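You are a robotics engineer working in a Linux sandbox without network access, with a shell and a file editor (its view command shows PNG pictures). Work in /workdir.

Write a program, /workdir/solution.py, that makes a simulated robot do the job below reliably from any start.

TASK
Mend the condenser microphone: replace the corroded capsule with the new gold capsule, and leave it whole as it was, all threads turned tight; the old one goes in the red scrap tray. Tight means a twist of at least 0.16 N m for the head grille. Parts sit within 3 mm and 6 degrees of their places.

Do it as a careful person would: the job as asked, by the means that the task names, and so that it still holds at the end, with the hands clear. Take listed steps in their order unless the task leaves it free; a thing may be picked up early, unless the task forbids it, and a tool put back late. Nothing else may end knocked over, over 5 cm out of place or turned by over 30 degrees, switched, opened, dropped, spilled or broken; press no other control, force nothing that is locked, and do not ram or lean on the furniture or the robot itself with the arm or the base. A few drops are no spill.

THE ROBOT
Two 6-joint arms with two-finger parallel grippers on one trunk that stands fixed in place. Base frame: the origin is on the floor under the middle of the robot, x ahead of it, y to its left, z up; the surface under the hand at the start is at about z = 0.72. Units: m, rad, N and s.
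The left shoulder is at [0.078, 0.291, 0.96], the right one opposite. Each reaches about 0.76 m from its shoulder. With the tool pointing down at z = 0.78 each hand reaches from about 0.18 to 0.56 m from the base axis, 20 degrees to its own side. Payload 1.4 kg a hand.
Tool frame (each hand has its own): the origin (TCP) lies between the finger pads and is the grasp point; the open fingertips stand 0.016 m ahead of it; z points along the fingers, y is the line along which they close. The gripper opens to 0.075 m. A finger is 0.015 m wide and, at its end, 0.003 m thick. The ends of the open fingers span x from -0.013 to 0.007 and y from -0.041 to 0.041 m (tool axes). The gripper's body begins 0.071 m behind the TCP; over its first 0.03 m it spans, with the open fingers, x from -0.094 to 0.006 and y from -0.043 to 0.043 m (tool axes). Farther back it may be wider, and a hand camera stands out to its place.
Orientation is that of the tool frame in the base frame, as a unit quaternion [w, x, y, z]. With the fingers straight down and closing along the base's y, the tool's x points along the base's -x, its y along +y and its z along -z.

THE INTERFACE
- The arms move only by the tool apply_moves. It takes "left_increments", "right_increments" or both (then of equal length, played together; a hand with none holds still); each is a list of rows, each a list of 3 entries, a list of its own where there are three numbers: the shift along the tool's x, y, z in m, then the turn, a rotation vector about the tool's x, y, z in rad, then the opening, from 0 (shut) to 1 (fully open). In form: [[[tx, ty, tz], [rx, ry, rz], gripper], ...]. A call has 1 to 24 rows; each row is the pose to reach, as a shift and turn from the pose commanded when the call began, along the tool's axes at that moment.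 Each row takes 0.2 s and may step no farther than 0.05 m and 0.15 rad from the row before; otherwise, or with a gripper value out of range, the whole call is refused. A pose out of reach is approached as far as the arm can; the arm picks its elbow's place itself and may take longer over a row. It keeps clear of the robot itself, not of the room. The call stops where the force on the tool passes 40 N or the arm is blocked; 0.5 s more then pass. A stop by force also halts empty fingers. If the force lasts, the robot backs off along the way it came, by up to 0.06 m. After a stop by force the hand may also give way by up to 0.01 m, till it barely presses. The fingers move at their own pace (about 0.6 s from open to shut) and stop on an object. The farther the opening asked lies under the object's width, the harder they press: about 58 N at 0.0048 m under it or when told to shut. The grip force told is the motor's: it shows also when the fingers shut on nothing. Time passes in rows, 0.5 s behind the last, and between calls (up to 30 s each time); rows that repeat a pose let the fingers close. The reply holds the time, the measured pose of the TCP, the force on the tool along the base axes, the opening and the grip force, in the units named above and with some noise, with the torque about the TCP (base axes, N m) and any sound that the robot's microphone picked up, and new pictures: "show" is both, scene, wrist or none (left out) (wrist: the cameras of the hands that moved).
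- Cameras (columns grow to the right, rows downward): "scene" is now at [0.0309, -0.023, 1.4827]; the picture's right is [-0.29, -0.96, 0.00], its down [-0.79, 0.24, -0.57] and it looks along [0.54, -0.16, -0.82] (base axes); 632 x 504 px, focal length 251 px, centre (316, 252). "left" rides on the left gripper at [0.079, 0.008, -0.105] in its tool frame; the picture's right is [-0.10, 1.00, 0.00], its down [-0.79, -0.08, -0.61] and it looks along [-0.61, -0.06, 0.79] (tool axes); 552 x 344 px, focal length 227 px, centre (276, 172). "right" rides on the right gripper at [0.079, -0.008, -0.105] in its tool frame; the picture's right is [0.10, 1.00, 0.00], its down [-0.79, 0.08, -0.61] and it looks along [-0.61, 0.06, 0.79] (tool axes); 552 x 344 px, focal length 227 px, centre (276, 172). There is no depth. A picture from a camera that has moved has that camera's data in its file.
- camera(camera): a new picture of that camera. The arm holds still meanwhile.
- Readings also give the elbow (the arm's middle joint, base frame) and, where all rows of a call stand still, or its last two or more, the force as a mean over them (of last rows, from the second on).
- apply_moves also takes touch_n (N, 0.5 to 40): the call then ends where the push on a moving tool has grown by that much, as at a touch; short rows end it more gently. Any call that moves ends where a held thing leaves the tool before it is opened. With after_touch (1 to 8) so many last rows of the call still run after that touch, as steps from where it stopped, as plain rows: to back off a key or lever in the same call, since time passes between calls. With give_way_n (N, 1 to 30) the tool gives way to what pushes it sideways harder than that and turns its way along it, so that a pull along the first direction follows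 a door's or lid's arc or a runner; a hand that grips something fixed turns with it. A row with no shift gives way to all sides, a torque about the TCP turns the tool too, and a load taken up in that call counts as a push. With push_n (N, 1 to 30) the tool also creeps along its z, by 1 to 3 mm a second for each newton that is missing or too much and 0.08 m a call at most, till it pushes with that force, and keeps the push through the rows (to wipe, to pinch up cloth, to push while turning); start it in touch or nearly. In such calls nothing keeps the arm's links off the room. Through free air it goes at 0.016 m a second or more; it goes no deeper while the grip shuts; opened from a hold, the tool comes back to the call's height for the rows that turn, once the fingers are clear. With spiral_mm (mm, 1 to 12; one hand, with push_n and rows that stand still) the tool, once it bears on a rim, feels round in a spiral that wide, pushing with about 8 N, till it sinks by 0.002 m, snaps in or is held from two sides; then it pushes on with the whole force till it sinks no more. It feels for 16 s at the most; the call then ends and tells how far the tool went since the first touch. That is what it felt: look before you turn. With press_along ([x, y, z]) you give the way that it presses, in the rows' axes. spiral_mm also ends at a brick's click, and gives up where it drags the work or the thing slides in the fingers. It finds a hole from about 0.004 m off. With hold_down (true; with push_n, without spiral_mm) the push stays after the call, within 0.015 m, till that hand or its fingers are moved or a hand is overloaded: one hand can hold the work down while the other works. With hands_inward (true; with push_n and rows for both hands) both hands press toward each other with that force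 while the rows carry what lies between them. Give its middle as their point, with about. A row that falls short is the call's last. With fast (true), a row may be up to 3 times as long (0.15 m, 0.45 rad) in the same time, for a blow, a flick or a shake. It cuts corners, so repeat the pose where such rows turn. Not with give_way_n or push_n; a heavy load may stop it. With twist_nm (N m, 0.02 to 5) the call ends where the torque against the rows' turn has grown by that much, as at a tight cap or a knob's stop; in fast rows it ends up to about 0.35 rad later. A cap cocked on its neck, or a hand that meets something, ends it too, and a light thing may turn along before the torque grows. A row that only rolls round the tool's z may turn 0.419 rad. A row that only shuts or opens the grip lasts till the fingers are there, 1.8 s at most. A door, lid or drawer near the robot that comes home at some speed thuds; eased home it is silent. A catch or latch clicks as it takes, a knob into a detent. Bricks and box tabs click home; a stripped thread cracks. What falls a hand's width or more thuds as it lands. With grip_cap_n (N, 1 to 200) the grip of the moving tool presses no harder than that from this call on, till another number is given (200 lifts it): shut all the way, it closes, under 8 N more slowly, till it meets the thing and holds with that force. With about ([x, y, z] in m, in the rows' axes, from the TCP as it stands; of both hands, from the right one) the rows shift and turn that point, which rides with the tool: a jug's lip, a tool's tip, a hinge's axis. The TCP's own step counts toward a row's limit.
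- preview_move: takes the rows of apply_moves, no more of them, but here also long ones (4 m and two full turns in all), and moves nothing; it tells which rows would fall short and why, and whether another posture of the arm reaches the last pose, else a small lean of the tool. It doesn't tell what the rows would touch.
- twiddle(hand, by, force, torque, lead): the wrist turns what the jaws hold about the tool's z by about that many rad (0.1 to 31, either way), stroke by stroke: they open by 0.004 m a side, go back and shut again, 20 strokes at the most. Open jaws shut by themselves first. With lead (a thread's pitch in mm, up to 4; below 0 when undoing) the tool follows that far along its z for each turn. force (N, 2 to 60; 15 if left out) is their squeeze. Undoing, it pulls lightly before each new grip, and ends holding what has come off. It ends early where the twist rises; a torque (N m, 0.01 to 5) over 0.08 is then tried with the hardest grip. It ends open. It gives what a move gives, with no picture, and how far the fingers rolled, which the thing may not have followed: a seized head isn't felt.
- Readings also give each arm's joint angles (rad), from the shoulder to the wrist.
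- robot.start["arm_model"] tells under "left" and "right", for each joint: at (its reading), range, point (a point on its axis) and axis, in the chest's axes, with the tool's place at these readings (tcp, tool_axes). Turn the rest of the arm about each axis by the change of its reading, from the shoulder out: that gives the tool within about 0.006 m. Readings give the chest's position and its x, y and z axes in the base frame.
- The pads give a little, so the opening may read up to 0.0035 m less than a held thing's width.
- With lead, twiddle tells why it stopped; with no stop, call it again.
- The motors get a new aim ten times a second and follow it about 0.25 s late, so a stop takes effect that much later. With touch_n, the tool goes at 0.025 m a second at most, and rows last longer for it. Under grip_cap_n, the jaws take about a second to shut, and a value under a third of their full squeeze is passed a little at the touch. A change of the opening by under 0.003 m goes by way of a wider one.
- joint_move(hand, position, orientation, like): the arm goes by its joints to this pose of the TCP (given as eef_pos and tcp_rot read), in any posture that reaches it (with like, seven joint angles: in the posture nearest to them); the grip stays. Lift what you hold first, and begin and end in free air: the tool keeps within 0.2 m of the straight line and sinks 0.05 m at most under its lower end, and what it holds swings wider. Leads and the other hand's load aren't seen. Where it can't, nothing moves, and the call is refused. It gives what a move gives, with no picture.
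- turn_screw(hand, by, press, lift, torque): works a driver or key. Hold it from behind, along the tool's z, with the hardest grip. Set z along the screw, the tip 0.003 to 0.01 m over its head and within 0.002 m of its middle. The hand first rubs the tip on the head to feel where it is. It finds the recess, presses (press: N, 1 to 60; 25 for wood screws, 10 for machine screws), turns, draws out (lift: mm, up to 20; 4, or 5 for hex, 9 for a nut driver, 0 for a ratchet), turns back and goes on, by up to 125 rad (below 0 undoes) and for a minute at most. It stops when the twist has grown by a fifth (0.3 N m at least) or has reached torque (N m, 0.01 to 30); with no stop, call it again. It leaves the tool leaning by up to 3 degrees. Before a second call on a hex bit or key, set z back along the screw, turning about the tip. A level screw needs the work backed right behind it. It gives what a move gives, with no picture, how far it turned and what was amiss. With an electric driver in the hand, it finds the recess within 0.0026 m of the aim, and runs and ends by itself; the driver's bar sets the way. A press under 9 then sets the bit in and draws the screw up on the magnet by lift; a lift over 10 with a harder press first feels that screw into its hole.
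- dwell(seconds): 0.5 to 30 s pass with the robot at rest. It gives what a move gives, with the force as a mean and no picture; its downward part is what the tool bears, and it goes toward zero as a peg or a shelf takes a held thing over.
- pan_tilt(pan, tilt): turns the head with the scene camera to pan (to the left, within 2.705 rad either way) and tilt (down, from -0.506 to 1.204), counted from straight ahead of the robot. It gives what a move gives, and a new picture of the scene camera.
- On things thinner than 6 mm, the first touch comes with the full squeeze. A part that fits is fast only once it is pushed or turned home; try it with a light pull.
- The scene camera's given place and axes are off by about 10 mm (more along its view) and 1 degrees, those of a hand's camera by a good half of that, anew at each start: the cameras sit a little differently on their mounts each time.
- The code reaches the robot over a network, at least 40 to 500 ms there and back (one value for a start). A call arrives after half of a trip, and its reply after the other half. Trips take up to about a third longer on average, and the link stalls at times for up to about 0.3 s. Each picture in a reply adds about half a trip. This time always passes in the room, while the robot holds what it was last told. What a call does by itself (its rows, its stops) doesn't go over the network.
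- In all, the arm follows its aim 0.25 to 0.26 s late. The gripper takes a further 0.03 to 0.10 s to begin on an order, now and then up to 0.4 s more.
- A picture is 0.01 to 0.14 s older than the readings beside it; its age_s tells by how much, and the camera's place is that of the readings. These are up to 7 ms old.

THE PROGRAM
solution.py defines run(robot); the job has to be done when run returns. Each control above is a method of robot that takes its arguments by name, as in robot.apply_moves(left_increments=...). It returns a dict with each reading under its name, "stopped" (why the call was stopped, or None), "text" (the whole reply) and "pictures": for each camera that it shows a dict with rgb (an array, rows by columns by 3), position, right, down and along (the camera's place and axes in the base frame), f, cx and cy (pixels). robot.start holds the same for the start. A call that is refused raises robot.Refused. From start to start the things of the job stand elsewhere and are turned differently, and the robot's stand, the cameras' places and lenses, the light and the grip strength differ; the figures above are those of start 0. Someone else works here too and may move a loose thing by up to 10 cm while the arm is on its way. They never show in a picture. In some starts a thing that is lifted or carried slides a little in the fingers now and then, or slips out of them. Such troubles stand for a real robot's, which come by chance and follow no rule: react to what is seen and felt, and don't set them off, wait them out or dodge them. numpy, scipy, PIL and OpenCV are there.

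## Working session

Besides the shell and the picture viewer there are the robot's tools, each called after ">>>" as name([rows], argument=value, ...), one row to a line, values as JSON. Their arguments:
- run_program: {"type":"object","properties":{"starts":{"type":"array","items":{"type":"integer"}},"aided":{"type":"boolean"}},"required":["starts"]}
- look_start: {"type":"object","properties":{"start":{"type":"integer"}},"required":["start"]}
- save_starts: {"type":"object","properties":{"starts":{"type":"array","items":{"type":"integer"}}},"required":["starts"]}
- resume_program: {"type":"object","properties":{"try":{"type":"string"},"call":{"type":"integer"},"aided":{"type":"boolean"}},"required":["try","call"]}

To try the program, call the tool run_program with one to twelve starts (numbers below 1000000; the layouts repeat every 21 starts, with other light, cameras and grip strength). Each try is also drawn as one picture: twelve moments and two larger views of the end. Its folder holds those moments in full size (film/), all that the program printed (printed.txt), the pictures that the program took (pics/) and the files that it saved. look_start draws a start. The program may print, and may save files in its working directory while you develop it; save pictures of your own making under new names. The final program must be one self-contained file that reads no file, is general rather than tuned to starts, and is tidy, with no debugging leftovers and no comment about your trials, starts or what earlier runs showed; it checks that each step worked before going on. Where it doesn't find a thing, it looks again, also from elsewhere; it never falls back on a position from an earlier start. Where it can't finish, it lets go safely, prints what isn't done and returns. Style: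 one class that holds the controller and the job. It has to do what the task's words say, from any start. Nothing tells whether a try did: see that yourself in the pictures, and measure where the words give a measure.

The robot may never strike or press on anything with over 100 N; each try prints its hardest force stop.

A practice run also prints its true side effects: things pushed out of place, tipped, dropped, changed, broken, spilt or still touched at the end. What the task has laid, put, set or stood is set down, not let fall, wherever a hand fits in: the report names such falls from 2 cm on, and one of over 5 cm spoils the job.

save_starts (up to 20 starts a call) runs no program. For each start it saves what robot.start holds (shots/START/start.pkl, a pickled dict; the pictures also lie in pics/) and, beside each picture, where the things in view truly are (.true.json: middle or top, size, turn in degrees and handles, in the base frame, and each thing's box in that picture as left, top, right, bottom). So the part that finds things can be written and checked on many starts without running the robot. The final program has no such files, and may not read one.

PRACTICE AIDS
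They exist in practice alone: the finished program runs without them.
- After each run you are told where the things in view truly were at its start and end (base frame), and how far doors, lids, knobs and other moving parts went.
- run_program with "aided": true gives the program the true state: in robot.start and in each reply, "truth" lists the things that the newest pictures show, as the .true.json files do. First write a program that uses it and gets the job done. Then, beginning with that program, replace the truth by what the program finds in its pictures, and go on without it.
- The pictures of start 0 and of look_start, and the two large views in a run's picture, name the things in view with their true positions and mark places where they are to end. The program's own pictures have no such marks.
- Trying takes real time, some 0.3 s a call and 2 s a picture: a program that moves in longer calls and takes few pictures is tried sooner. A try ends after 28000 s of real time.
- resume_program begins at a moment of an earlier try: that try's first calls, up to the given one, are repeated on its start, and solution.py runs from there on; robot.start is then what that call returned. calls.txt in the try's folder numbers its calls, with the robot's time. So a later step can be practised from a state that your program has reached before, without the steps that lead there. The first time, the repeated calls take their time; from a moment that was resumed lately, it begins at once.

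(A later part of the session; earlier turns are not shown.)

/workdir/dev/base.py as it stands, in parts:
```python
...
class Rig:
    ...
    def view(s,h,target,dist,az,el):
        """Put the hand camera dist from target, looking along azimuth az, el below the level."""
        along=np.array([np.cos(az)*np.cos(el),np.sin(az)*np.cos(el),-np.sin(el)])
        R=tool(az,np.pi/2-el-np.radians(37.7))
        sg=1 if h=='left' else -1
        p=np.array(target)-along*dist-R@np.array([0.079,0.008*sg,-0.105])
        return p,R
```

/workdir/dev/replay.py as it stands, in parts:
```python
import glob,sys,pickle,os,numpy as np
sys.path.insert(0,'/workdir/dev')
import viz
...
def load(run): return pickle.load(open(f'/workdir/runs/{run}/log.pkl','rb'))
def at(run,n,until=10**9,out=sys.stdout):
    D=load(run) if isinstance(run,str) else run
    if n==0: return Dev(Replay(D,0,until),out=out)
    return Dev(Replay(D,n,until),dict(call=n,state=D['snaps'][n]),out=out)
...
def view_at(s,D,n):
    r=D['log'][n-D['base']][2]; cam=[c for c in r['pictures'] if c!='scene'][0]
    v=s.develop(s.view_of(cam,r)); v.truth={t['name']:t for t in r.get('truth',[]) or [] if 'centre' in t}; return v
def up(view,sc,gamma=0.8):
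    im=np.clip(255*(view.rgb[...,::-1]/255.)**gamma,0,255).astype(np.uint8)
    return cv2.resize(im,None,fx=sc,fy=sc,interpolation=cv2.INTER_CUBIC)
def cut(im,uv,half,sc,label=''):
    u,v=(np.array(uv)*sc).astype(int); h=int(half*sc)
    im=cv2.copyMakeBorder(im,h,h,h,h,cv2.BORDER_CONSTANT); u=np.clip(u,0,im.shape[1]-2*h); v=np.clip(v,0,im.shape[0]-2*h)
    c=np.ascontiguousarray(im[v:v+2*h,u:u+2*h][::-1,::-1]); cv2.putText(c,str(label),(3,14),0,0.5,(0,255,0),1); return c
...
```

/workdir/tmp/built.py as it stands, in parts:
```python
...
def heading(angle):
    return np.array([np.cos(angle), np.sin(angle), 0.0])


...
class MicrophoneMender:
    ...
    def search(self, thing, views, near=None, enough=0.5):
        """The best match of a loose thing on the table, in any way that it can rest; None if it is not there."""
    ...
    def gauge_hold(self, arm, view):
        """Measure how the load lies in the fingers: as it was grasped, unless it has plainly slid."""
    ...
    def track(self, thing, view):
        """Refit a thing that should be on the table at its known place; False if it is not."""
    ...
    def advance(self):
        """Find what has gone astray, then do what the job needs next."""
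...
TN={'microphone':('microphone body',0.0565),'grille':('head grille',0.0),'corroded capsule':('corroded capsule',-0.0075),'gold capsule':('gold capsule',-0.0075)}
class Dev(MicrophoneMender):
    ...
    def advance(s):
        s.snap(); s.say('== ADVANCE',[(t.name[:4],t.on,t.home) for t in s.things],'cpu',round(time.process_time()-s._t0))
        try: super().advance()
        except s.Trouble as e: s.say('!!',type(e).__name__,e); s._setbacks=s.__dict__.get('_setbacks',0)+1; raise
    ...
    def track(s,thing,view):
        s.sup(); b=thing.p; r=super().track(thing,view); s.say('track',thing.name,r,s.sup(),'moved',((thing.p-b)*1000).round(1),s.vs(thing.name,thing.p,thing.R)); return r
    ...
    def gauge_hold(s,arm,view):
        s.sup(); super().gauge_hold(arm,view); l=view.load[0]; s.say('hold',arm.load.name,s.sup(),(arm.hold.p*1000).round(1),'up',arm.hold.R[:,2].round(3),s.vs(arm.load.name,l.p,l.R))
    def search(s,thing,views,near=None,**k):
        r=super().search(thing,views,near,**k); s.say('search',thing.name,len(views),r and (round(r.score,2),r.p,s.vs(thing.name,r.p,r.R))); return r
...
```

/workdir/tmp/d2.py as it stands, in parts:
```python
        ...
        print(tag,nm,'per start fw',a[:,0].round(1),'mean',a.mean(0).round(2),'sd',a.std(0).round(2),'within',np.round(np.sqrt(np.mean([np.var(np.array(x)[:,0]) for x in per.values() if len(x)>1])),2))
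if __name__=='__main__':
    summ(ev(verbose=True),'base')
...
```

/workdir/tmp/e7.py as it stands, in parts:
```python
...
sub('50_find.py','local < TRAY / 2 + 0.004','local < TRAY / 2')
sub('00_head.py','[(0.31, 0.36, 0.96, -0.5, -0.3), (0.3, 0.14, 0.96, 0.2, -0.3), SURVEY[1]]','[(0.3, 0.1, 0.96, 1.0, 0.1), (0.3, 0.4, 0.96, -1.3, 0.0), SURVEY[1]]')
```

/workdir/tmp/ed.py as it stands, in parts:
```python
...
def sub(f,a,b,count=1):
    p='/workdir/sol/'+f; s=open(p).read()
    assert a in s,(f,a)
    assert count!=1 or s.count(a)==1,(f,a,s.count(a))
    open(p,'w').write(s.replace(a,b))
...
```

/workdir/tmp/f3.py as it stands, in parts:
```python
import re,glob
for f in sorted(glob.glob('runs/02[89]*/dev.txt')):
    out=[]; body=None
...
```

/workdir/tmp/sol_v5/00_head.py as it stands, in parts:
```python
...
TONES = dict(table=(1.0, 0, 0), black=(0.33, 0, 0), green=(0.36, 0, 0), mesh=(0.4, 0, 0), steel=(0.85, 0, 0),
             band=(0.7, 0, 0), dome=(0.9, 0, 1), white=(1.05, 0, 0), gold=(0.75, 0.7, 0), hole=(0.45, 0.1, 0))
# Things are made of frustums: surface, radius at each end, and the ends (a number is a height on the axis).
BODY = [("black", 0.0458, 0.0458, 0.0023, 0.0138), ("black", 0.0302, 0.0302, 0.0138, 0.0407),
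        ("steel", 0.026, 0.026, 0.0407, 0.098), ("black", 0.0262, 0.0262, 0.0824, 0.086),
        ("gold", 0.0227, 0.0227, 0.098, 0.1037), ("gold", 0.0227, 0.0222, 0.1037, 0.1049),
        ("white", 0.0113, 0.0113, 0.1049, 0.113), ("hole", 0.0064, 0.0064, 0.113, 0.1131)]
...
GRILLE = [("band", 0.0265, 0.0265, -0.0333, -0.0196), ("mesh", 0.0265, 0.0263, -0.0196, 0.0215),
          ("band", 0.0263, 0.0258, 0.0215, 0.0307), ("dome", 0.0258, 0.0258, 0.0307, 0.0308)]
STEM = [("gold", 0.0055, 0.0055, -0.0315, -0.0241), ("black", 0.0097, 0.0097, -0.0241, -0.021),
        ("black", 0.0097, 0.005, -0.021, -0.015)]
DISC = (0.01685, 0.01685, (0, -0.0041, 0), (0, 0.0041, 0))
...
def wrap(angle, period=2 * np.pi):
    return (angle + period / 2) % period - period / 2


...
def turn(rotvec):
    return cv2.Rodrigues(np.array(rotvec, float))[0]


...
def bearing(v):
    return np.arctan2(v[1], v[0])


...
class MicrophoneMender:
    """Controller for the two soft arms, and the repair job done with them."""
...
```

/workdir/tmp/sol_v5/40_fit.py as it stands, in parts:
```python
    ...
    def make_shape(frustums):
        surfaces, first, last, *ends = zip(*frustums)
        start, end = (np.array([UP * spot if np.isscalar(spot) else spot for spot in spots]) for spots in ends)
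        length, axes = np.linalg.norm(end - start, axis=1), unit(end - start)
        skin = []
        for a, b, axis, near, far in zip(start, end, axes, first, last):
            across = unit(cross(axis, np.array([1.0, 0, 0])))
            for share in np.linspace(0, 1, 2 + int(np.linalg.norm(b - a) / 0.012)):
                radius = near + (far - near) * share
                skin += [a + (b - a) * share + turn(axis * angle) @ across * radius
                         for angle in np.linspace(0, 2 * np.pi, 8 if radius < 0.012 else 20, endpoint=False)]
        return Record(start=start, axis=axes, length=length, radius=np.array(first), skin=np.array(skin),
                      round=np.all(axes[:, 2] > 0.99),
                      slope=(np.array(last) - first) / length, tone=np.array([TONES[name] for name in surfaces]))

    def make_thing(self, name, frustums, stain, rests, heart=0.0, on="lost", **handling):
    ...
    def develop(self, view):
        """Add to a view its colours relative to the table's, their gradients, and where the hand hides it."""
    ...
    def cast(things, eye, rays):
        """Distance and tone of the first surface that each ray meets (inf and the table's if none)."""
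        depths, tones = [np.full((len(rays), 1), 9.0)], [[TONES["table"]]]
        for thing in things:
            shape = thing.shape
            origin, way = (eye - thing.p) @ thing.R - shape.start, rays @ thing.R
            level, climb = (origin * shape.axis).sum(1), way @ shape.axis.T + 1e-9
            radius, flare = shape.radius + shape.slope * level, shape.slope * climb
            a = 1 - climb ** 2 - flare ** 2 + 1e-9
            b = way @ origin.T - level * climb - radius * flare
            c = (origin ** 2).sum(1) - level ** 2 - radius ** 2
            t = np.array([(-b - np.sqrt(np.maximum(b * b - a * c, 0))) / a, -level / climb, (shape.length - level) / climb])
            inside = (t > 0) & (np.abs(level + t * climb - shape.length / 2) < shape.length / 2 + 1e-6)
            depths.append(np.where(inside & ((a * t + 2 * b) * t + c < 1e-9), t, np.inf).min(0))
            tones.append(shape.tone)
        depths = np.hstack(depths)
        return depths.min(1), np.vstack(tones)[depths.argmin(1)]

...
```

View /workdir/tmp/a.png

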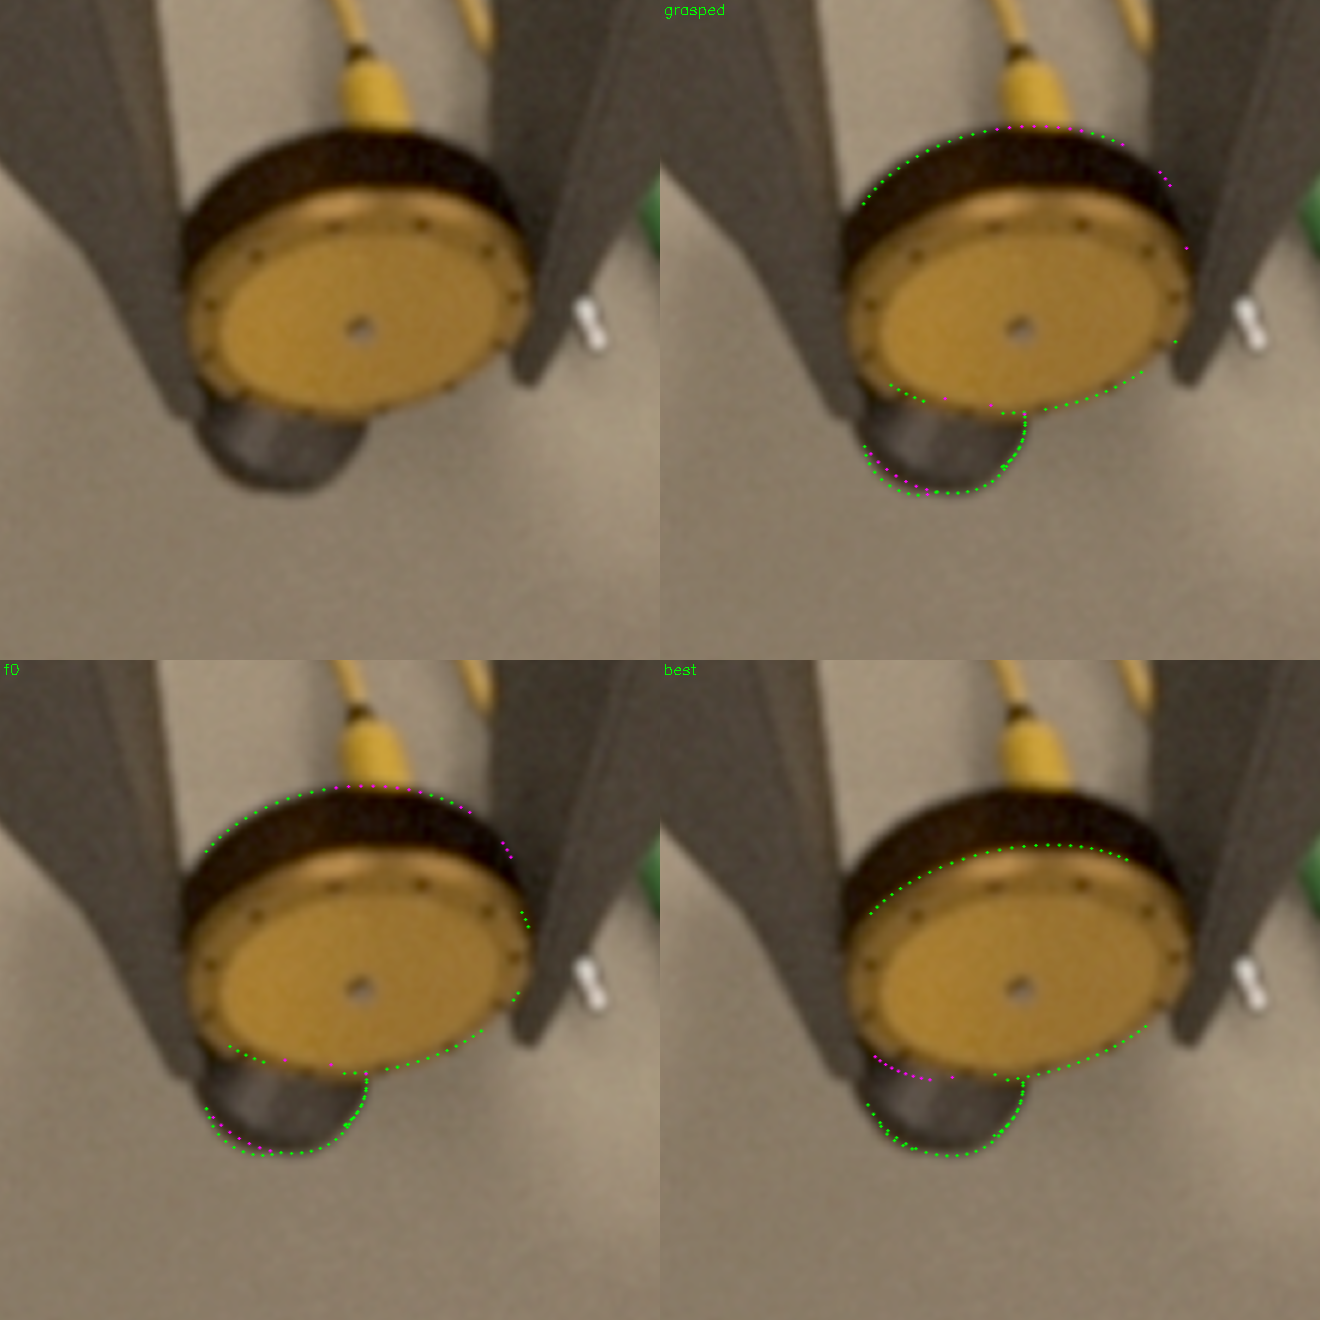

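```bash
cd /workdir; cat > tmp/f6.py <<'E'
import sys; sys.path.insert(0,'/workdir/dev')
from replay import *
import re
items=[]
for f in sorted(glob.glob('runs/02[89]*/dev.txt')+glob.glob('runs/030*/dev.txt')):
    ns=[int(l.split()[0][1:]) for l in open(f) if 'hold gold' in l]
    if ns: items+=[(f[5:-8],ns[0]),(f[5:-8],ns[min(2,len(ns)-1)])]
ims=[]
for run,n in items:
    D=load(run); r=D['log'][n][2]; cam=[c for c in r['pictures']][0]; rgb=np.asarray(r['pictures'][cam]['rgb'])
    v=Record(rgb=rgb); im=up(v,2,0.75)
    ims.append(cut(im,(276,168),45,2,f'{run[9:]}:{n}'))
while len(ims)%8: ims.append(ims[0]*0)
cv2.imwrite('tmp/a.png',np.vstack([np.hstack(ims[i:i+8]) for i in range(0,len(ims),8)]))
E
python tmp/f6.py
```

```text
(no output)
```

View /workdir/tmp/a.png

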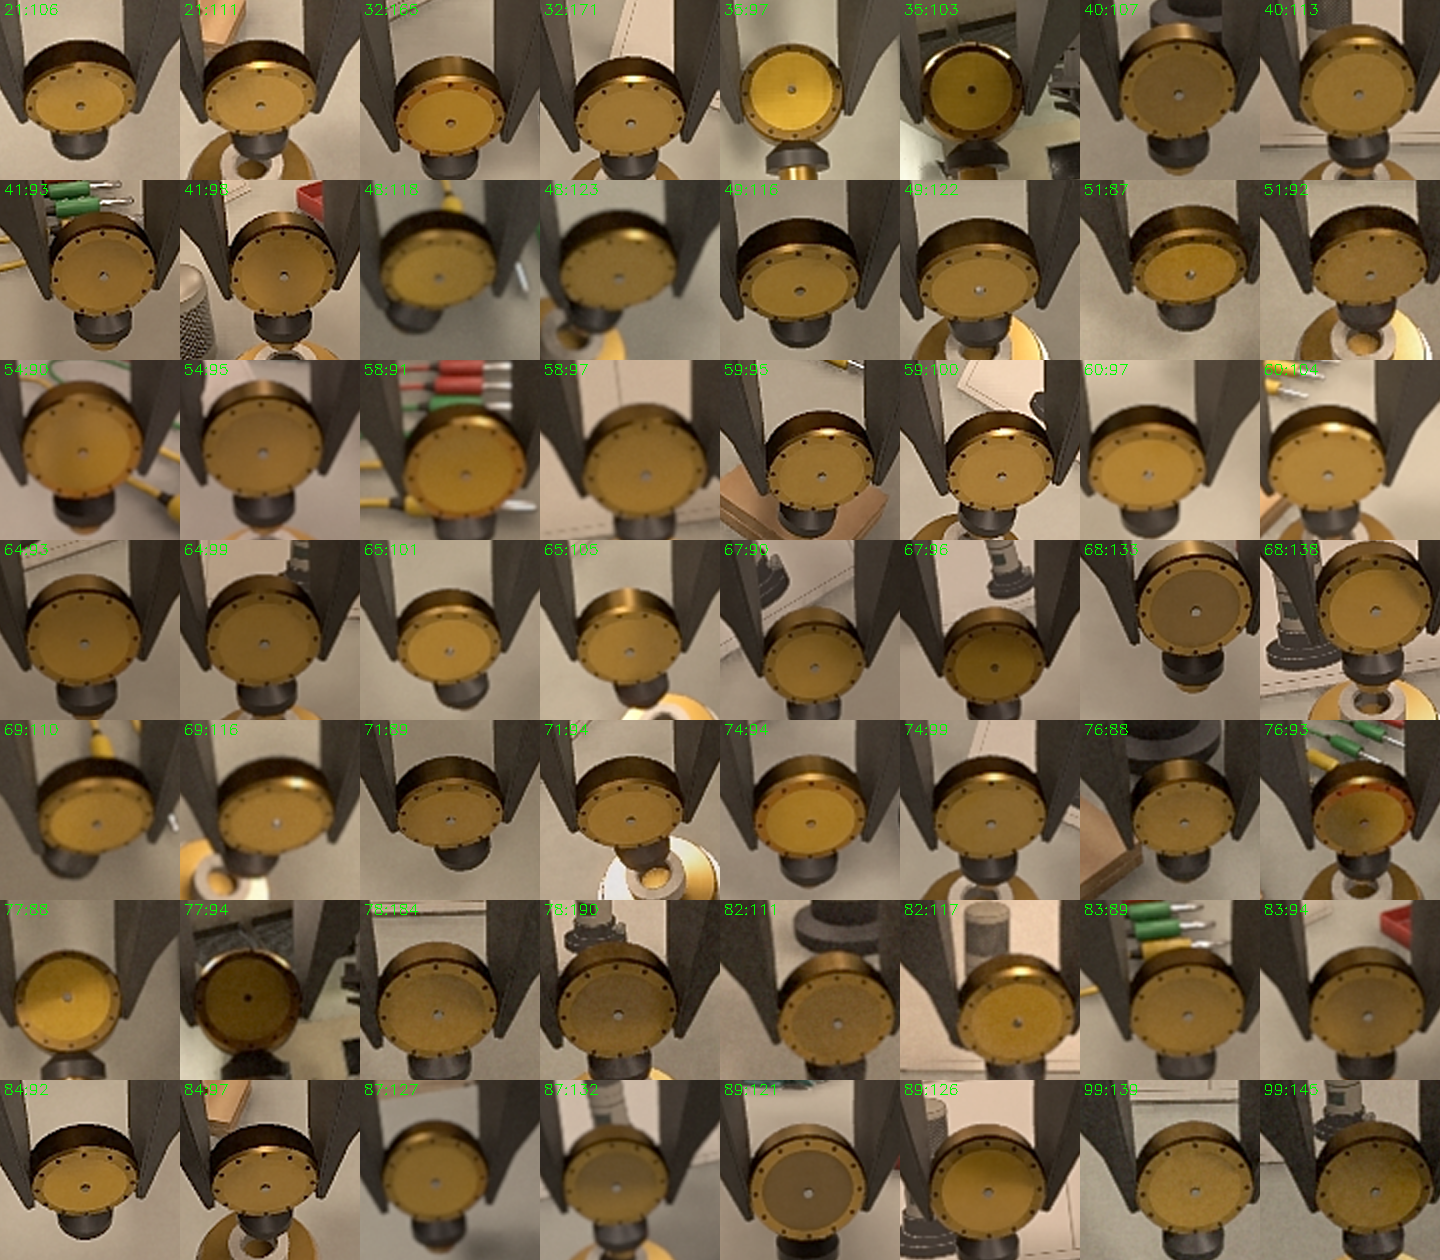

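```bash
cd /workdir; cat > tmp/g1.py <<'E'
import sys; sys.path.insert(0,'/workdir/dev')
from replay import *
import copy,re
from multiprocessing import Pool
def one(f):
    run=f[5:-8]; D=load(run); out=[]
    ns=[int(l.split()[0][1:]) for l in open(f) if re.search('plan left (gold|corroded)',l)]
    for k in ns[:4]:
        k=max(c for c in D['snaps'] if c<=k)
        nxt=min([c for c in D['snaps'] if c>k] or [10**6])
        s=at(D,k,min(nxt,k+60),open(os.devnull,'w'))
        def rec(kind,thing,view,arm=None):
            v=copy.copy(view); v.load=list(view.load)
            for a in 'colour slopes soft_slopes off_hand off_palm'.split(): delattr(v,a)
            T={t['name']:t for t in s.state.get('truth',[]) if 'centre' in t}
            out.append(dict(run=run,n=s.n(),kind=kind,name=thing.name,view=v,T=T,side=view.camera,white=s.arms[view.camera].white,level=s.level,facing=s.facing,
                grasped=copy.deepcopy(arm.grasped) if arm else None,things=[(t.p,t.R,t.on) for t in s.things]))
        gh,tr,trr=s.gauge_hold,s.track,s.track_rider
        def g(arm,view): rec('hold',arm.load,view,arm); return gh(arm,view)
        def t(thing,view): rec('track',thing,view); return tr(thing,view)
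        def r(thing,view,*a): rec('rider',thing,view); return trr(thing,view,*a)
        s.gauge_hold,s.track,s.track_rider=g,t,r
        try: s.advance()
        except (Done,s.Trouble): pass
        except Exception as e: print(run,k,repr(e))
    return out
if __name__=='__main__':
    fs=sorted(glob.glob('runs/02[89]*/dev.txt')+glob.glob('runs/030*/dev.txt'))
    with Pool(os.cpu_count()) as p: res=sum(p.map(one,fs,1),[])
    pickle.dump(res,open('tmp/set1.pkl','wb'))
    import collections; print(collections.Counter((r['kind'],r['name']) for r in res))
E
nproc; time OMP_NUM_THREADS=1 python tmp/g1.py 2>&1 | tail -20
```

```text
2
029_start65 93 AttributeError("Can't get local object 'one.<locals>.g'")
029_start68 85 AttributeError("Can't get local object 'one.<locals>.g'")
029_start68 122 AttributeError("Can't get local object 'one.<locals>.g'")
029_start68 147 AttributeError("Can't get local object 'one.<locals>.g'")
030_start71 61 AttributeError("Can't get local object 'one.<locals>.g'")
030_start71 80 AttributeError("Can't get local object 'one.<locals>.g'")
030_start76 62 AttributeError("Can't get local object 'one.<locals>.g'")
030_start76 81 AttributeError("Can't get local object 'one.<locals>.g'")
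030_start77 61 AttributeError("Can't get local object 'one.<locals>.g'")
030_start77 78 AttributeError("Can't get local object 'one.<locals>.g'")
030_start77 120 AttributeError("Can't get local object 'one.<locals>.g'")
030_start82 77 AttributeError("Can't get local object 'one.<locals>.g'")
030_start82 100 AttributeError("Can't get local object 'one.<locals>.g'")
030_start82 130 AttributeError("Can't get local object 'one.<locals>.g'")
030_start84 62 AttributeError("Can't get local object 'one.<locals>.g'")
030_start84 81 AttributeError("Can't get local object 'one.<locals>.g'")
030_start84 191 AttributeError("Can't get local object 'one.<locals>.g'")
030_start87 96 AttributeError("Can't get local object 'one.<locals>.g'")
030_start87 115 AttributeError("Can't get local object 'one.<locals>.g'")
Counter()
real	0m1.976s
user	0m1.401s
sys	0m1.869s
```

```bash
cd /workdir; sed -i 's/s.gauge_hold,s.track,s.track_rider=g,t,r/s.gauge_hold,s.track,s.track_rider=g,t,r; s.snap=lambda:None/' tmp/g1.py; time OMP_NUM_THREADS=1 python tmp/g1.py 2>&1 | tail -20; ls -la tmp/set1.pkl
```

```text
REPLAY DIVERGES at 83
REPLAY DIVERGES at 107
REPLAY DIVERGES at 83
REPLAY DIVERGES at 87
029_start57 78 KeyError('left')
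REPLAY DIVERGES at 107
REPLAY DIVERGES at 121
REPLAY DIVERGES at 135
REPLAY DIVERGES at 97
REPLAY DIVERGES at 116
Counter({('track', 'microphone'): 223, ('hold', 'gold capsule'): 121, ('track', 'gold capsule'): 87, ('rider', 'corroded capsule'): 86, ('hold', 'corroded capsule'): 86, ('rider', 'gold capsule'): 50, ('track', 'corroded capsule'): 11})
-rw-r--r-- 1 agent agent 252622139 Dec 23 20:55 tmp/set1.pkl
real	2m5.117s
user	3m57.946s
sys	0m1.748s
```

```bash
cd /workdir; cat > tmp/e12.py <<'E'
import sys; sys.path.insert(0,'/workdir/tmp')
from ed import *
sub('40_fit.py','''slope=(np.array(last) - first) / length, tone=np.array([TONES[name] for name in surfaces]))''',
'''slope=(np.array(last) - first) / length,
                      tone=np.array([TONES[name.split("/")[part]] for part in (0, -1, -1) for name in surfaces]))''')
sub('40_fit.py','''depths.append(np.where(inside & ((a * t + 2 * b) * t + c < 1e-9), t, np.inf).min(0))''',
'''depths.extend(np.where(inside & ((a * t + 2 * b) * t + c < 1e-9), t, np.inf))''')
sub('00_head.py','''gold=(0.75, 0.7, 0), hole=(0.45, 0.1, 0))''','''gold=(0.75, 0.7, 0), brass=(0.4, 0.35, 0),
             hole=(0.45, 0.1, 0))''')
sub('00_head.py','''# Things are made of frustums: surface, radius''','''# Things are made of frustums: surface (or side/ends), radius''')
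E
python tmp/e12.py
cat > tmp/g2.py <<'E'
import sys; sys.path.insert(0,'/workdir/dev')
from replay import *
import copy
from multiprocessing import Pool
S=pickle.load(open('tmp/set1.pkl','rb'))
base=at('030_start69',96,out=open(os.devnull,'w'))
def setup(r,shape):
    s=base; s.level=r['level']; s.facing=r['facing']; arm=s.arms[r['side']]; arm.white=r['white']
    s.mic.shape=s.make_shape(BODY); s.grille.shape=s.make_shape(GRILLE); s.old.shape=s.make_shape(STEM+[('green',)+DISC]); s.gold.shape=s.make_shape(shape)
    for t,(p,R,on) in zip(s.things,r['things']): t.p,t.R,t.on=p,R,on
    v=s.develop(copy.copy(r['view'])); return s,arm,v
def err(s,r,th,p,R,v):
    T=r['T']; tn,h=TN[th]
    return (p+R[:,2]*h-T[tn]['centre'])*1000 if tn in T else None
def hold(r,shape,pert=None):
    s,arm,v=setup(r,shape); arm.load=s.gold; arm.grasped=copy.deepcopy(r['grasped'])
    if pert is not None: arm.grasped.p=arm.grasped.p+pert[0]; arm.grasped.R=turn(pert[1])@arm.grasped.R
    MicrophoneMender.gauge_hold(s,arm,v); l=v.load[0]; h=arm.hold; T=r['T']['gold capsule']
    dm=None
    if 'microphone body' in r['T'] and np.linalg.norm((l.p-s.mic.p)[:2])<0.02 and l.p[2]-s.mic.p[2]<0.165 and MicrophoneMender.track(s,s.mic,v):
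        dm=err(s,r,'gold capsule',l.p,l.R,v)-err(s,r,'microphone',s.mic.p,s.mic.R,v); dm=dm@v.tool_R
    arm.load=None
    return Record(h=h,dm=dm,dyaw=wrap(np.degrees(bearing(l.R[:,0]))-T['yaw'],180) if T['tilt']<10 else np.nan)
SH={'old':STEM+[('gold',)+DISC],'rim':STEM+[('brass/gold',)+DISC],'dot':STEM+[('brass/gold',)+DISC,('steel',.0014,.0014,(0,-.0044,0),(0,.0044,0))]}
def job(a):
    i,names=a; r=S[i]; rng=np.random.default_rng(i); out={}
    ps=[(np.array([rng.uniform(-.005,.005),0,rng.uniform(-.005,.005)]),[0,rng.uniform(-.15,.15),0]) for _ in range(3)]
    for k in names:
        a=hold(r,SH[k]); a.pert=[]
        for p in ps:
            b=hold(r,SH[k],p); f=lambda h:h.p+h.R[:,2]*-0.0315
            a.pert.append(np.linalg.norm(f(b.h)-f(a.h))*1000)
        out[k]=a
    return out
if __name__=='__main__':
    names=sys.argv[1:]
    I=[i for i,r in enumerate(S) if r['kind']=='hold' and r['name'].startswith('gold') and not (r['run'].endswith('69') and r['n']>110)]
    I=I[::2]+[i for i in I[1::2] if S[i]['n'] in (110,116)]
    with Pool(2) as p: res=p.map(job,[(i,names) for i in I])
    for i,o in zip(I,res):
        r=S[i]; print(r['run'][9:],r['n'],(r['grasped'].p*1000).round(1),' | '.join(f"{o[k].h.support:.2f} {((o[k].h.p-r['grasped'].p)*1000).round(1)} y{o[k].dyaw:.1f} {'' if o[k].dm is None else o[k].dm.round(1)} P{max(o[k].pert):.1f}" for k in names))
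    for k in names:
        dm=np.array([o[k].dm for o in res if o[k].dm is not None]); P=np.concatenate([o[k].pert for o in res]); y=np.array([o[k].dyaw for o in res])
        print(k,'sup',np.percentile([o[k].h.support for o in res],[0,10,50]).round(2),'dm',dm.mean(0).round(2),dm.std(0).round(2),'yaw',np.nanmean(y).round(1),np.nanstd(y).round(1),'pert',np.percentile(P,[50,80,90,95,100]).round(1))
E
time OMP_NUM_THREADS=1 python tmp/g2.py old rim dot | sed 's/  */ /g'
```

```text
21 106 [-0.1 -0.7 4.7] 0.92 [ 0.5 0.7 -0.4] y-0.1 P0.9 | 0.90 [ 1.2 0.7 -1.1] y-0.3 P0.9 | 0.82 [ 1.2 0.7 -1.1] y-0.2 P0.9
21 111 [0.7 0.1 4. ] 0.79 [-0.1 -0. 0.1] y-0.4 [-1.5 -0.6 0. ] P0.8 | 0.89 [ 0.1 -0. -0.1] y-0.3 [-1.3 -0.6 -0.2] P0.9 | 0.80 [ 0.1 -0. -0.1] y-0.3 [-1.3 -0.6 -0.2] P0.8
35 99 [-3.8 -0.1 11.5] 0.78 [ 0. 0.1 -0.1] ynan P0.2 | 0.79 [-0. 0.1 -0. ] ynan P0.3 | 0.76 [ 0.1 0.1 -0.5] ynan P3.2
35 105 [-5.6 -0.1 14.8] 0.62 [ 0.3 0. -0.3] y0.9 [-2.6 2.3 5.9] P7.1 | 0.64 [ 0.3 0.1 -0.4] y0.2 [-2.5 2.4 5.9] P4.1 | 0.78 [ 2.8 0.4 -6.5] y1.1 [-0.3 2.6 0.4] P2.2
35 126 [-1. 0.1 4.4] 0.93 [ 0.2 -0. -0.2] y-0.6 P0.3 | 0.93 [ 0.5 -0.1 -0.5] y-0.3 P0.2 | 0.87 [ 0.5 -0. -0.5] y-0.4 P0.2
40 107 [-0.5 0. 3.6] 0.85 [ 0.5 0.1 -0.8] y0.3 P0.2 | 0.82 [0.1 0.4 0. ] y-2.8 P3.0 | 0.76 [0.4 0.4 0.1] y-1.7 P2.6
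40 113 [-0.9 0.2 4. ] 0.91 [ 0.2 0.1 -0.2] y-2.4 [-2.3 -0.1 0.9] P0.2 | 0.87 [ 0. 0.1 -0.1] y-2.1 [-2.5 -0.2 1. ] P0.1 | 0.81 [ 0.3 0. -0.4] y-1.0 [-2.3 -0.2 0.8] P0.2
41 95 [0.4 0.7 3.1] 0.86 [-0.3 -0.1 0.6] y-4.5 P1.6 | 0.83 [0. 0.1 0.3] y-5.4 P1.0 | 0.80 [-0. 0. 0.5] y-5.0 P0.6
48 118 [-3.2 0.1 3.7] 0.84 [ 5.4 1. -2.4] y7.5 P11.6 | 0.75 [-0.6 -0.3 0.1] y-0.7 P1.8 | 0.67 [-0.5 -0.3 0.1] y-0.7 P1.5
48 123 [-2.7 0.2 2.8] 0.79 [-0.1 -0.2 0.2] y0.0 [-1.4 -0.1 1.1] P14.2 | 0.72 [-0.9 -0.2 1.1] y-0.2 [-2. -0.1 2. ] P1.3 | 0.64 [-0.9 -0.2 1.1] y-0.2 [-2. -0.1 2. ] P5.9
49 116 [-2.7 -0.8 3.2] 0.90 [ 0.6 0.6 -0.8] y-0.2 P0.7 | 0.89 [ 1.3 0.6 -1.7] y-0.2 P1.8 | 0.82 [ 1.3 0.6 -1.7] y-0.1 P0.7
49 122 [-2. -0.1 2.1] 0.86 [-0.1 -0. 0.2] y-0.9 [-0.3 0.6 0.1] P2.5 | 0.84 [ 0.9 0. -1. ] y-0.7 [ 0.5 0.6 -1.1] P1.4 | 0.78 [ 0.9 -0. -1.1] y-0.7 [ 0.6 0.6 -1.2] P1.1
49 135 [-2. -0.1 2.3] 0.88 [ 0.1 0. -0.1] y-0.3 [0.2 0.4 0.4] P0.5 | 0.87 [ 0.9 0. -1.1] y-0.2 [ 0.9 0.5 -0.6] P0.3 | 0.80 [ 1. -0. -1.2] y-0.2 [ 1. 0.4 -0.6] P0.4
49 148 [-2. -0.1 2.3] 0.85 [ 0.1 0. -0.1] y-0.5 [ 0.6 0.4 -0. ] P3.0 | 0.83 [ 1.1 0. -1.3] y-0.3 [ 1.3 0.4 -1.2] P1.4 | 0.77 [ 1.2 0. -1.5] y-0.3 [ 1.4 0.4 -1.4] P1.3
49 152 [-1.9 -0.1 2.1] 0.83 [-0.1 0. 0.2] y-0.0 [-0.3 0.3 0.7] P0.7 | 0.81 [ 0.9 0. -1.1] y0.2 [ 0.6 0.3 -0.6] P2.6 | 0.76 [ 0.9 -0. -1.1] y0.2 [ 0.6 0.3 -0.7] P0.9
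51 89 [-2.8 0.2 8.9] 0.86 [ 0.3 -0. -0.3] y0.2 P0.6 | 0.85 [ 0.6 -0. -0.6] y0.5 P0.9 | 0.78 [ 0.6 -0.1 -0.7] y0.6 P1.2
54 90 [-2.3 -0.4 3.4] 0.92 [ 0. 0.2 -0.4] y-1.3 P0.3 | 0.86 [ 0.1 0.2 -0.6] y-2.2 P1.4 | 0.85 [ 0.4 -0. -0.2] y0.3 P1.2
54 95 [-2.4 -0.2 3.1] 0.90 [ 0.1 0. -0.1] y-1.1 [-1.4 1.1 0.8] P0.2 | 0.81 [ 0.1 0.1 -0.2] y-1.9 [-1.4 1.2 0.8] P1.2 | 0.86 [ 2.9 0.2 -2.9] y0.5 [ 0.6 1.3 -1.7] P2.4
58 93 [-0.1 0.2 4.5] 0.85 [-0.4 -0.1 0.6] y-1.7 [-1.3 0.6 1.1] P0.3 | 0.81 [-0.6 -0.1 0.6] y-1.7 [-1.4 0.6 1.2] P0.4 | 0.75 [-0.4 -0.1 0.4] y-1.9 [-1.3 0.6 1. ] P0.7
58 117 [-2.6 0.1 3.1] 0.89 [-0.4 -0.2 0.6] y-0.4 P0.9 | 0.88 [-1.1 -0.3 1.3] y0.2 P0.8 | 0.82 [-1. -0.3 1.2] y0.2 P0.4
58 122 [-3.4 -0.1 4.1] 0.79 [-0.1 -0. 0.2] y-0.3 [-2. 0.7 2.6] P0.4 | 0.78 [-0.3 -0.1 0.3] y0.1 [-2.1 0.7 2.7] P0.7 | 0.72 [-0.2 -0.1 0.3] y0.1 [-2.1 0.7 2.6] P0.3
58 143 [-3.2 0.1 5.9] 0.89 [-0.5 -0.1 0.7] y-0.5 P1.3 | 0.88 [-0.7 -0.1 0.8] y-0.2 P0.2 | 0.83 [-0.6 -0.1 0.8] y-0.2 P0.3
59 95 [-2.4 -0.6 8.8] 0.77 [-0.6 0.5 0.8] y-1.0 P2.2 | 0.74 [-0. 0.6 -0. ] y-1.1 P0.7 | 0.68 [-0. 0.6 -0. ] y-1.0 P0.5
59 100 [-3.1 0. 9.6] 0.85 [ 0.2 -0. -0.2] y-0.5 [-0.5 -1.1 0.5] P1.2 | 0.82 [ 0.6 0.1 -0.8] y-0.5 [-0.2 -1.1 0. ] P1.1 | 0.77 [ 0.8 0. -1. ] y-0.2 [-0.1 -1.1 -0.2] P1.2
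60 100 [-1.1 -0.1 4.9] 0.87 [-0.4 -0. 0.5] y-0.6 P0.8 | 0.87 [-0.4 -0.1 0.6] y-0.1 P0.5 | 0.79 [-0.4 -0.1 0.5] y-0.1 P0.5
64 93 [-1.5 -0.4 4.3] 0.84 [ 0.3 0.4 -0.3] y0.5 P0.4 | 0.86 [ 2.2 0.1 -1.8] y0.6 P0.9 | 0.84 [ 1.3 0.2 -0.4] y0.3 P1.4
64 99 [-1.1 -0.1 3.9] 0.86 [-0.3 0. 0.3] y1.1 [-2. 0.6 1. ] P0.1 | 0.82 [-0.5 0.3 0.8] y-1.3 [-2.2 0.8 1.5] P1.2 | 0.76 [-0.3 0.2 0.5] y-0.6 [-2.1 0.7 1.2] P3.4
65 103 [-1.2 0. 11.4] 0.89 [ 0. -0. -0.1] y-0.3 P0.9 | 0.85 [ 0.1 -0.1 -0.2] y-0.2 P0.9 | 0.78 [ 0.2 -0. -0.3] y-0.4 P0.8
67 92 [-0.3 0.1 10.9] 0.90 [-0.1 -0.2 0.2] y-0.2 P0.2 | 0.79 [-0.1 -0.1 0.3] y-0.7 P0.2 | 0.75 [-0.1 -0.1 0.2] y-0.6 P0.2
68 133 [-2.4 0.8 3.2] 0.94 [ 0.4 -0.2 -0.4] y-4.4 P0.3 | 0.86 [ 0.5 -0.1 -0.4] y-5.3 P0.4 | 0.81 [ 0.6 -0.1 -0.4] y-5.2 P1.2
68 138 [-2. 0.6 2.8] 0.94 [-0.4 -0. 0.4] y-5.1 [-0.6 0.2 0.8] P0.4 | 0.84 [-0.3 0. 0.4] y-5.7 [-0.5 0.3 0.8] P0.4 | 0.79 [-0.3 0. 0.4] y-5.6 [-0.5 0.3 0.8] P0.4
68 159 [-2.7 -0. 4.3] 0.85 [ 0.7 0.2 -0.7] y-1.5 P0.2 | 0.82 [ 1. 0.3 -1. ] y-1.3 P0.2 | 0.78 [ 1. 0.3 -1. ] y-1.3 P0.2
68 176 [-2.3 0.2 3.8] 0.84 [-0. -0. 0.] y-0.9 [-1.4 0.2 1.3] P0.9 | 0.82 [ 0.4 0. -0.4] y-0.6 [-1.1 0.2 0.9] P1.6 | 0.77 [ 0.4 0. -0.4] y-0.7 [-1. 0.2 0.9] P0.6
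68 186 [-2. 0.2 3.5] 0.72 [-0.4 -0.1 0.4] y-1.1 [-1.1 0.2 1.7] P0.2 | 0.71 [ 0.2 0. -0.2] y-1.0 [-0.7 0.2 1.2] P0.7 | 0.68 [ 0.3 -0. -0.2] y-1.0 [-0.7 0.2 1.2] P0.7
69 110 [-2.3 -0.8 2.1] 0.83 [-2.8 0.1 9.3] y6.8 P9.8 | 0.79 [-0.1 0.4 -0.1] y-1.4 P1.1 | 0.71 [-0.1 0.4 -0.1] y-1.4 P1.3
71 91 [-1.5 0.1 9.7] 0.92 [-0. -0. 0.] y1.3 P0.9 | 0.88 [ 0.6 -0. -0.7] y1.3 P0.6 | 0.79 [ 0.6 -0. -0.7] y1.3 P0.6
74 94 [-2.3 1.2 3.6] 0.85 [ 0.3 -1. -0.5] y-0.7 P0.5 | 0.87 [ 0.1 -0.8 -0.1] y-1.6 P0.8 | 0.80 [ 0.2 -0.8 -0.2] y-1.5 P0.8
74 99 [-1.7 0. 2.8] 0.85 [-0.4 -0.1 0.6] y-0.5 [-1.6 -0.7 0.9] P0.8 | 0.83 [-0.3 -0. 0.5] y-0.5 [-1.5 -0.6 0.8] P0.6 | 0.77 [-0.3 -0. 0.5] y-0.5 [-1.5 -0.6 0.8] P0.6
76 90 [-3.9 -0.1 4.8] 0.84 [0.1 0.2 0.3] y-0.4 P1.2 | 0.85 [0. 0.2 0.4] y-0.5 P1.0 | 0.78 [0.1 0.2 0.2] y-0.3 P1.1
77 88 [-1.5 -0.4 11.6] 0.85 [-0.2 0.2 -0.3] ynan P0.2 | 0.85 [-0.2 0.3 -0.3] ynan P0.2 | 0.85 [-0.2 0.3 -0.4] ynan P0.4
77 94 [-1.5 -0. 11.1] 0.71 [-0.1 0.1 0.1] y0.6 P1.7 | 0.71 [-0.2 0.1 0.3] y0.2 P0.7 | 0.70 [-0. 0.2 -0.1] y0.3 P0.9
77 129 [-2.7 -0. 4.9] 0.85 [-0.1 -0.1 0. ] y-0.1 P0.4 | 0.84 [-0.4 -0.1 0.4] y0.5 P0.4 | 0.77 [-0.4 -0.1 0.3] y0.5 P0.4
78 184 [-3.5 0.6 3.4] 0.85 [ 0.8 -0.5 -0.7] y-0.3 P0.4 | 0.84 [ 0.8 -0.1 -0.6] y-3.3 P3.9 | 0.80 [ 0.8 -0.2 -0.6] y-3.0 P3.1
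78 190 [-2.6 -0. 2.6] 0.79 [-0.4 0. 0.5] y1.0 [-0.1 0.5 0.7] P0.4 | 0.74 [-0.8 0.3 1.2] y-1.2 [-0.4 0.6 1.4] P4.2 | 0.74 [ 1.6 0.2 -1.2] y1.2 [ 1.1 0.6 -0.7] P2.1
82 113 [-0.3 0.2 5. ] 0.91 [-1.1 -0.3 1.3] y-3.0 P0.2 | 0.86 [-1.2 -0.3 1.4] y-2.8 P0.5 | 0.81 [-1.2 -0.3 1.4] y-2.7 P0.3
82 143 [-2.8 -0.4 3.2] 0.88 [-0.7 0.5 0.8] y-0.8 P1.7 | 0.86 [-1. 0.5 1.2] y-0.8 P0.5 | 0.79 [-0.9 0.5 1.1] y-0.7 P1.6
82 148 [-3.7 0.3 4.2] 0.81 [-0.2 -0. 0.4] y-0.7 [-3.1 -1. 1.9] P0.4 | 0.81 [-0.4 -0.1 0.6] y-0.4 [-3.2 -1.1 2. ] P0.2 | 0.74 [-0.3 -0.1 0.6] y-0.3 [-3.2 -1.1 2. ] P0.2
83 91 [-1.2 0.3 3.5] 0.85 [-0.4 -0.1 0.7] y-2.1 P0.2 | 0.80 [-0.2 -0.1 0.5] y-2.7 P0.2 | 0.82 [ 0.3 -0.1 1. ] y0.5 P1.2
84 92 [-2.2 0.9 5.5] 0.92 [ 0.5 -0.9 -0.8] y0.1 P0.6 | 0.91 [ 1.5 -0.8 -2.1] y0.2 P0.8 | 0.82 [ 1.5 -0.9 -2.1] y0.2 P0.6
84 97 [-1.5 -0. 4.5] 0.84 [-0.2 -0.1 0.3] y0.3 [-0.7 -0.8 0.7] P1.4 | 0.85 [ 0.7 -0.1 -0.9] y0.3 [ 0.1 -0.7 -0.6] P1.8 | 0.78 [ 0.8 -0.1 -1.1] y0.3 [ 0.2 -0.8 -0.7] P5.4
84 202 [-2.6 -0.3 3.9] 0.79 [ 0.1 0. -0.2] y1.4 P0.9 | 0.89 [ 0.6 0.2 -1. ] y0.6 P2.9 | 0.83 [ 0.7 0.2 -1. ] y0.6 P1.4
87 127 [-3.4 -1.4 3. ] 0.89 [ 0.1 1.2 -0. ] y0.1 P0.1 | 0.85 [-0. 1.2 -0. ] y0.0 P0.1 | 0.79 [ 0. 1.2 -0.1] y-0.6 P0.1
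87 132 [-2.4 -0.2 4.2] 0.86 [-0.2 0.1 0.1] y-0.4 [-1.7 0.8 2.5] P0.4 | 0.75 [ 0. 0.1 -0.1] y-0.5 [-1.5 0.8 2.2] P0.8 | 0.79 [ 1.1 -0. -0.3] y-1.0 [-1. 0.8 2.3] P1.5
89 123 [-0.6 0.4 2.7] 0.91 [ 0.1 -0.2 -0.1] y-2.5 P0.1 | 0.85 [ 0.2 0. -0.1] y-4.2 P0.2 | 0.80 [ 0.5 -0.2 -0.5] y-1.6 P0.2
89 128 [-0.7 0.2 2.9] 0.92 [-0.1 -0.1 0.1] y-2.6 [-0. 1.2 -1. ] P0.3 | 0.85 [0. 0.2 0. ] y-4.3 [ 0. 1.4 -1. ] P0.4 | 0.83 [ 0.2 -0. -0.3] y-2.2 [ 0.2 1.3 -1.3] P0.4
99 141 [-0.4 0.2 5.7] 0.88 [-0. 0.1 -0. ] y-1.0 P0.5 | 0.81 [-0.1 0.1 0. ] y-1.8 P3.7 | 0.74 [ 0. 0.1 -0.1] y-1.4 P4.0
old sup [0.62 0.79 0.85] dm [-1.14 0.26 1.13] [0.94 0.78 1.31] yaw -0.4 2.0 pert [ 0.3 0.8 1.4 2.9 14.2]
rim sup [0.64 0.74 0.84] dm [-0.97 0.3 0.86] [1.2 0.8 1.57] yaw -1.1 1.6 pert [0.3 0.9 1.3 1.8 4.2]
dot sup [0.64 0.72 0.79] dm [-0.62 0.3 0.33] [1.24 0.83 1.25] yaw -0.7 1.4 pert [0.4 1.2 2. 2.7 5.9]
real	1m38.787s
user	3m6.643s
sys	0m4.098s
```

```bash
cd /workdir; cat > tmp/g3.py <<'E'
import sys; sys.path.insert(0,'/workdir/tmp')
from g2 import *
seen={}
for r in S:
    if r['kind']=='hold' and r['name'].startswith('gold') and not (r['run'].endswith('69') and r['n']>110):
        T=r['T']['gold capsule']; v=r['view']
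        if T['tilt']>8: continue
        ax=heading(np.radians(T['yaw']+90)); a=np.degrees(np.arcsin(ax@v.tool_R[:,1]))*np.sign(ax@v.tool_R[:,0])
        g=r['grasped'].R[:,1]; b=np.degrees(np.arcsin(g[1]))*np.sign(g[0])
        seen.setdefault(r['run'],[]).append(f"{r['n']}: {a:.1f}/{b:.1f} w{v.width*1000:.1f}")
for k,v in seen.items(): print(k,' '.join(v[:6]))
E
python tmp/g3.py
```

```text
028_start21 106: 0.6/0.6 w32.6 108: 0.9/0.7 w32.6 111: 0.5/0.9 w32.6
028_start35 103: 1.8/-0.0 w32.8 105: 1.4/0.3 w32.8 124: 0.8/1.7 w32.8 126: 0.9/1.8 w32.8 130: 0.5/1.5 w32.8
028_start40 107: 0.1/0.3 w32.3 109: -0.1/-0.2 w32.3 113: 0.2/2.0 w32.3
028_start41 93: -0.3/0.7 w32.4 95: -0.4/3.6 w32.4 98: 0.1/4.1 w32.4
028_start48 118: 0.3/0.7 w32.5 120: 4.0/-3.2 w32.5 123: 0.3/-0.3 w32.5 125: 0.1/0.0 w32.5
029_start49 116: -0.3/-0.1 w32.4 118: -0.7/-0.1 w32.4 122: -0.7/-0.1 w32.4 133: 0.3/0.3 w32.4 135: -0.1/0.2 w32.4 137: -0.3/0.2 w32.4
029_start51 87: 0.2/0.1 w32.6 89: 0.1/-0.1 w32.6 92: -0.1/-0.1 w32.6
029_start54 90: 0.5/0.3 w32.6 92: 0.9/1.8 w32.6 95: 1.1/2.1 w32.6
029_start58 91: -0.4/-0.5 w32.3 93: -0.6/0.7 w32.3 97: -0.2/1.1 w32.3 117: 1.4/0.2 w32.3 119: 1.3/1.8 w32.3 122: 1.5/1.8 w32.3
029_start59 95: -2.4/-2.6 w32.4 97: -2.5/-1.7 w32.4 100: -2.1/-1.4 w32.4
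029_start60 97: -0.6/0.0 w32.4 100: -0.2/-0.2 w32.4 104: -0.5/0.4 w32.4
029_start64 93: 0.5/-0.1 w32.6 95: 0.1/0.0 w32.6 99: 0.7/0.0 w32.6
029_start65 101: 0.7/0.7 w32.1 103: 0.3/0.4 w32.1
029_start67 90: -0.4/0.1 w32.3 92: -0.3/0.7 w32.3 96: -0.5/-0.1 w32.3
029_start68 133: -1.6/0.2 w32.8 135: -0.8/2.8 w32.8 138: -1.1/3.7 w32.8 157: -2.6/-1.8 w32.8 159: -2.8/-1.2 w32.8 163: -1.8/-1.3 w32.8
030_start69 110: -0.6/-0.2 w32.6
030_start71 89: 0.9/0.0 w32.1 91: 1.4/-0.1 w32.1 94: 1.0/-0.2 w32.1
030_start74 94: -0.4/0.0 w32.4 96: -0.1/0.2 w32.4 99: -0.4/0.3 w32.4
030_start76 88: 0.0/0.3 w32.7 90: 0.1/0.7 w32.7 93: -0.0/0.5 w32.7
030_start77 94: 1.1/-0.1 w32.5 127: -3.2/-3.1 w32.9 129: -1.9/-1.8 w32.9 132: -2.1/-1.8 w32.9
030_start78 184: 0.1/0.3 w32.5 186: 0.6/0.4 w32.5 190: 0.8/0.3 w32.5
030_start82 111: -0.9/-0.6 w32.4 113: -1.2/0.5 w32.4 117: -1.0/1.9 w32.4 143: 1.3/0.7 w32.6 145: 2.1/2.1 w32.6 148: 1.9/2.4 w32.6
030_start83 89: -0.3/-0.3 w32.6 91: -0.0/2.4 w32.6 94: -0.0/2.1 w32.6
030_start84 92: 0.0/-0.2 w32.5 94: 0.2/-0.1 w32.5 97: 0.3/-0.2 w32.5 200: 0.6/-0.3 w32.5 202: 0.8/-0.6 w32.5 205: 0.8/-0.6 w32.5
030_start87 127: 0.5/0.5 w32.5 129: -0.7/0.3 w32.5 132: 0.3/0.7 w32.5
030_start89 121: -1.6/-0.4 w32.5 123: -0.6/2.3 w32.5 126: -1.5/2.0 w32.5 128: -1.4/1.5 w32.5
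030_start99 139: 0.1/0.3 w32.5 141: -0.1/0.7 w32.5 145: 0.8/0.9 w32.5
```

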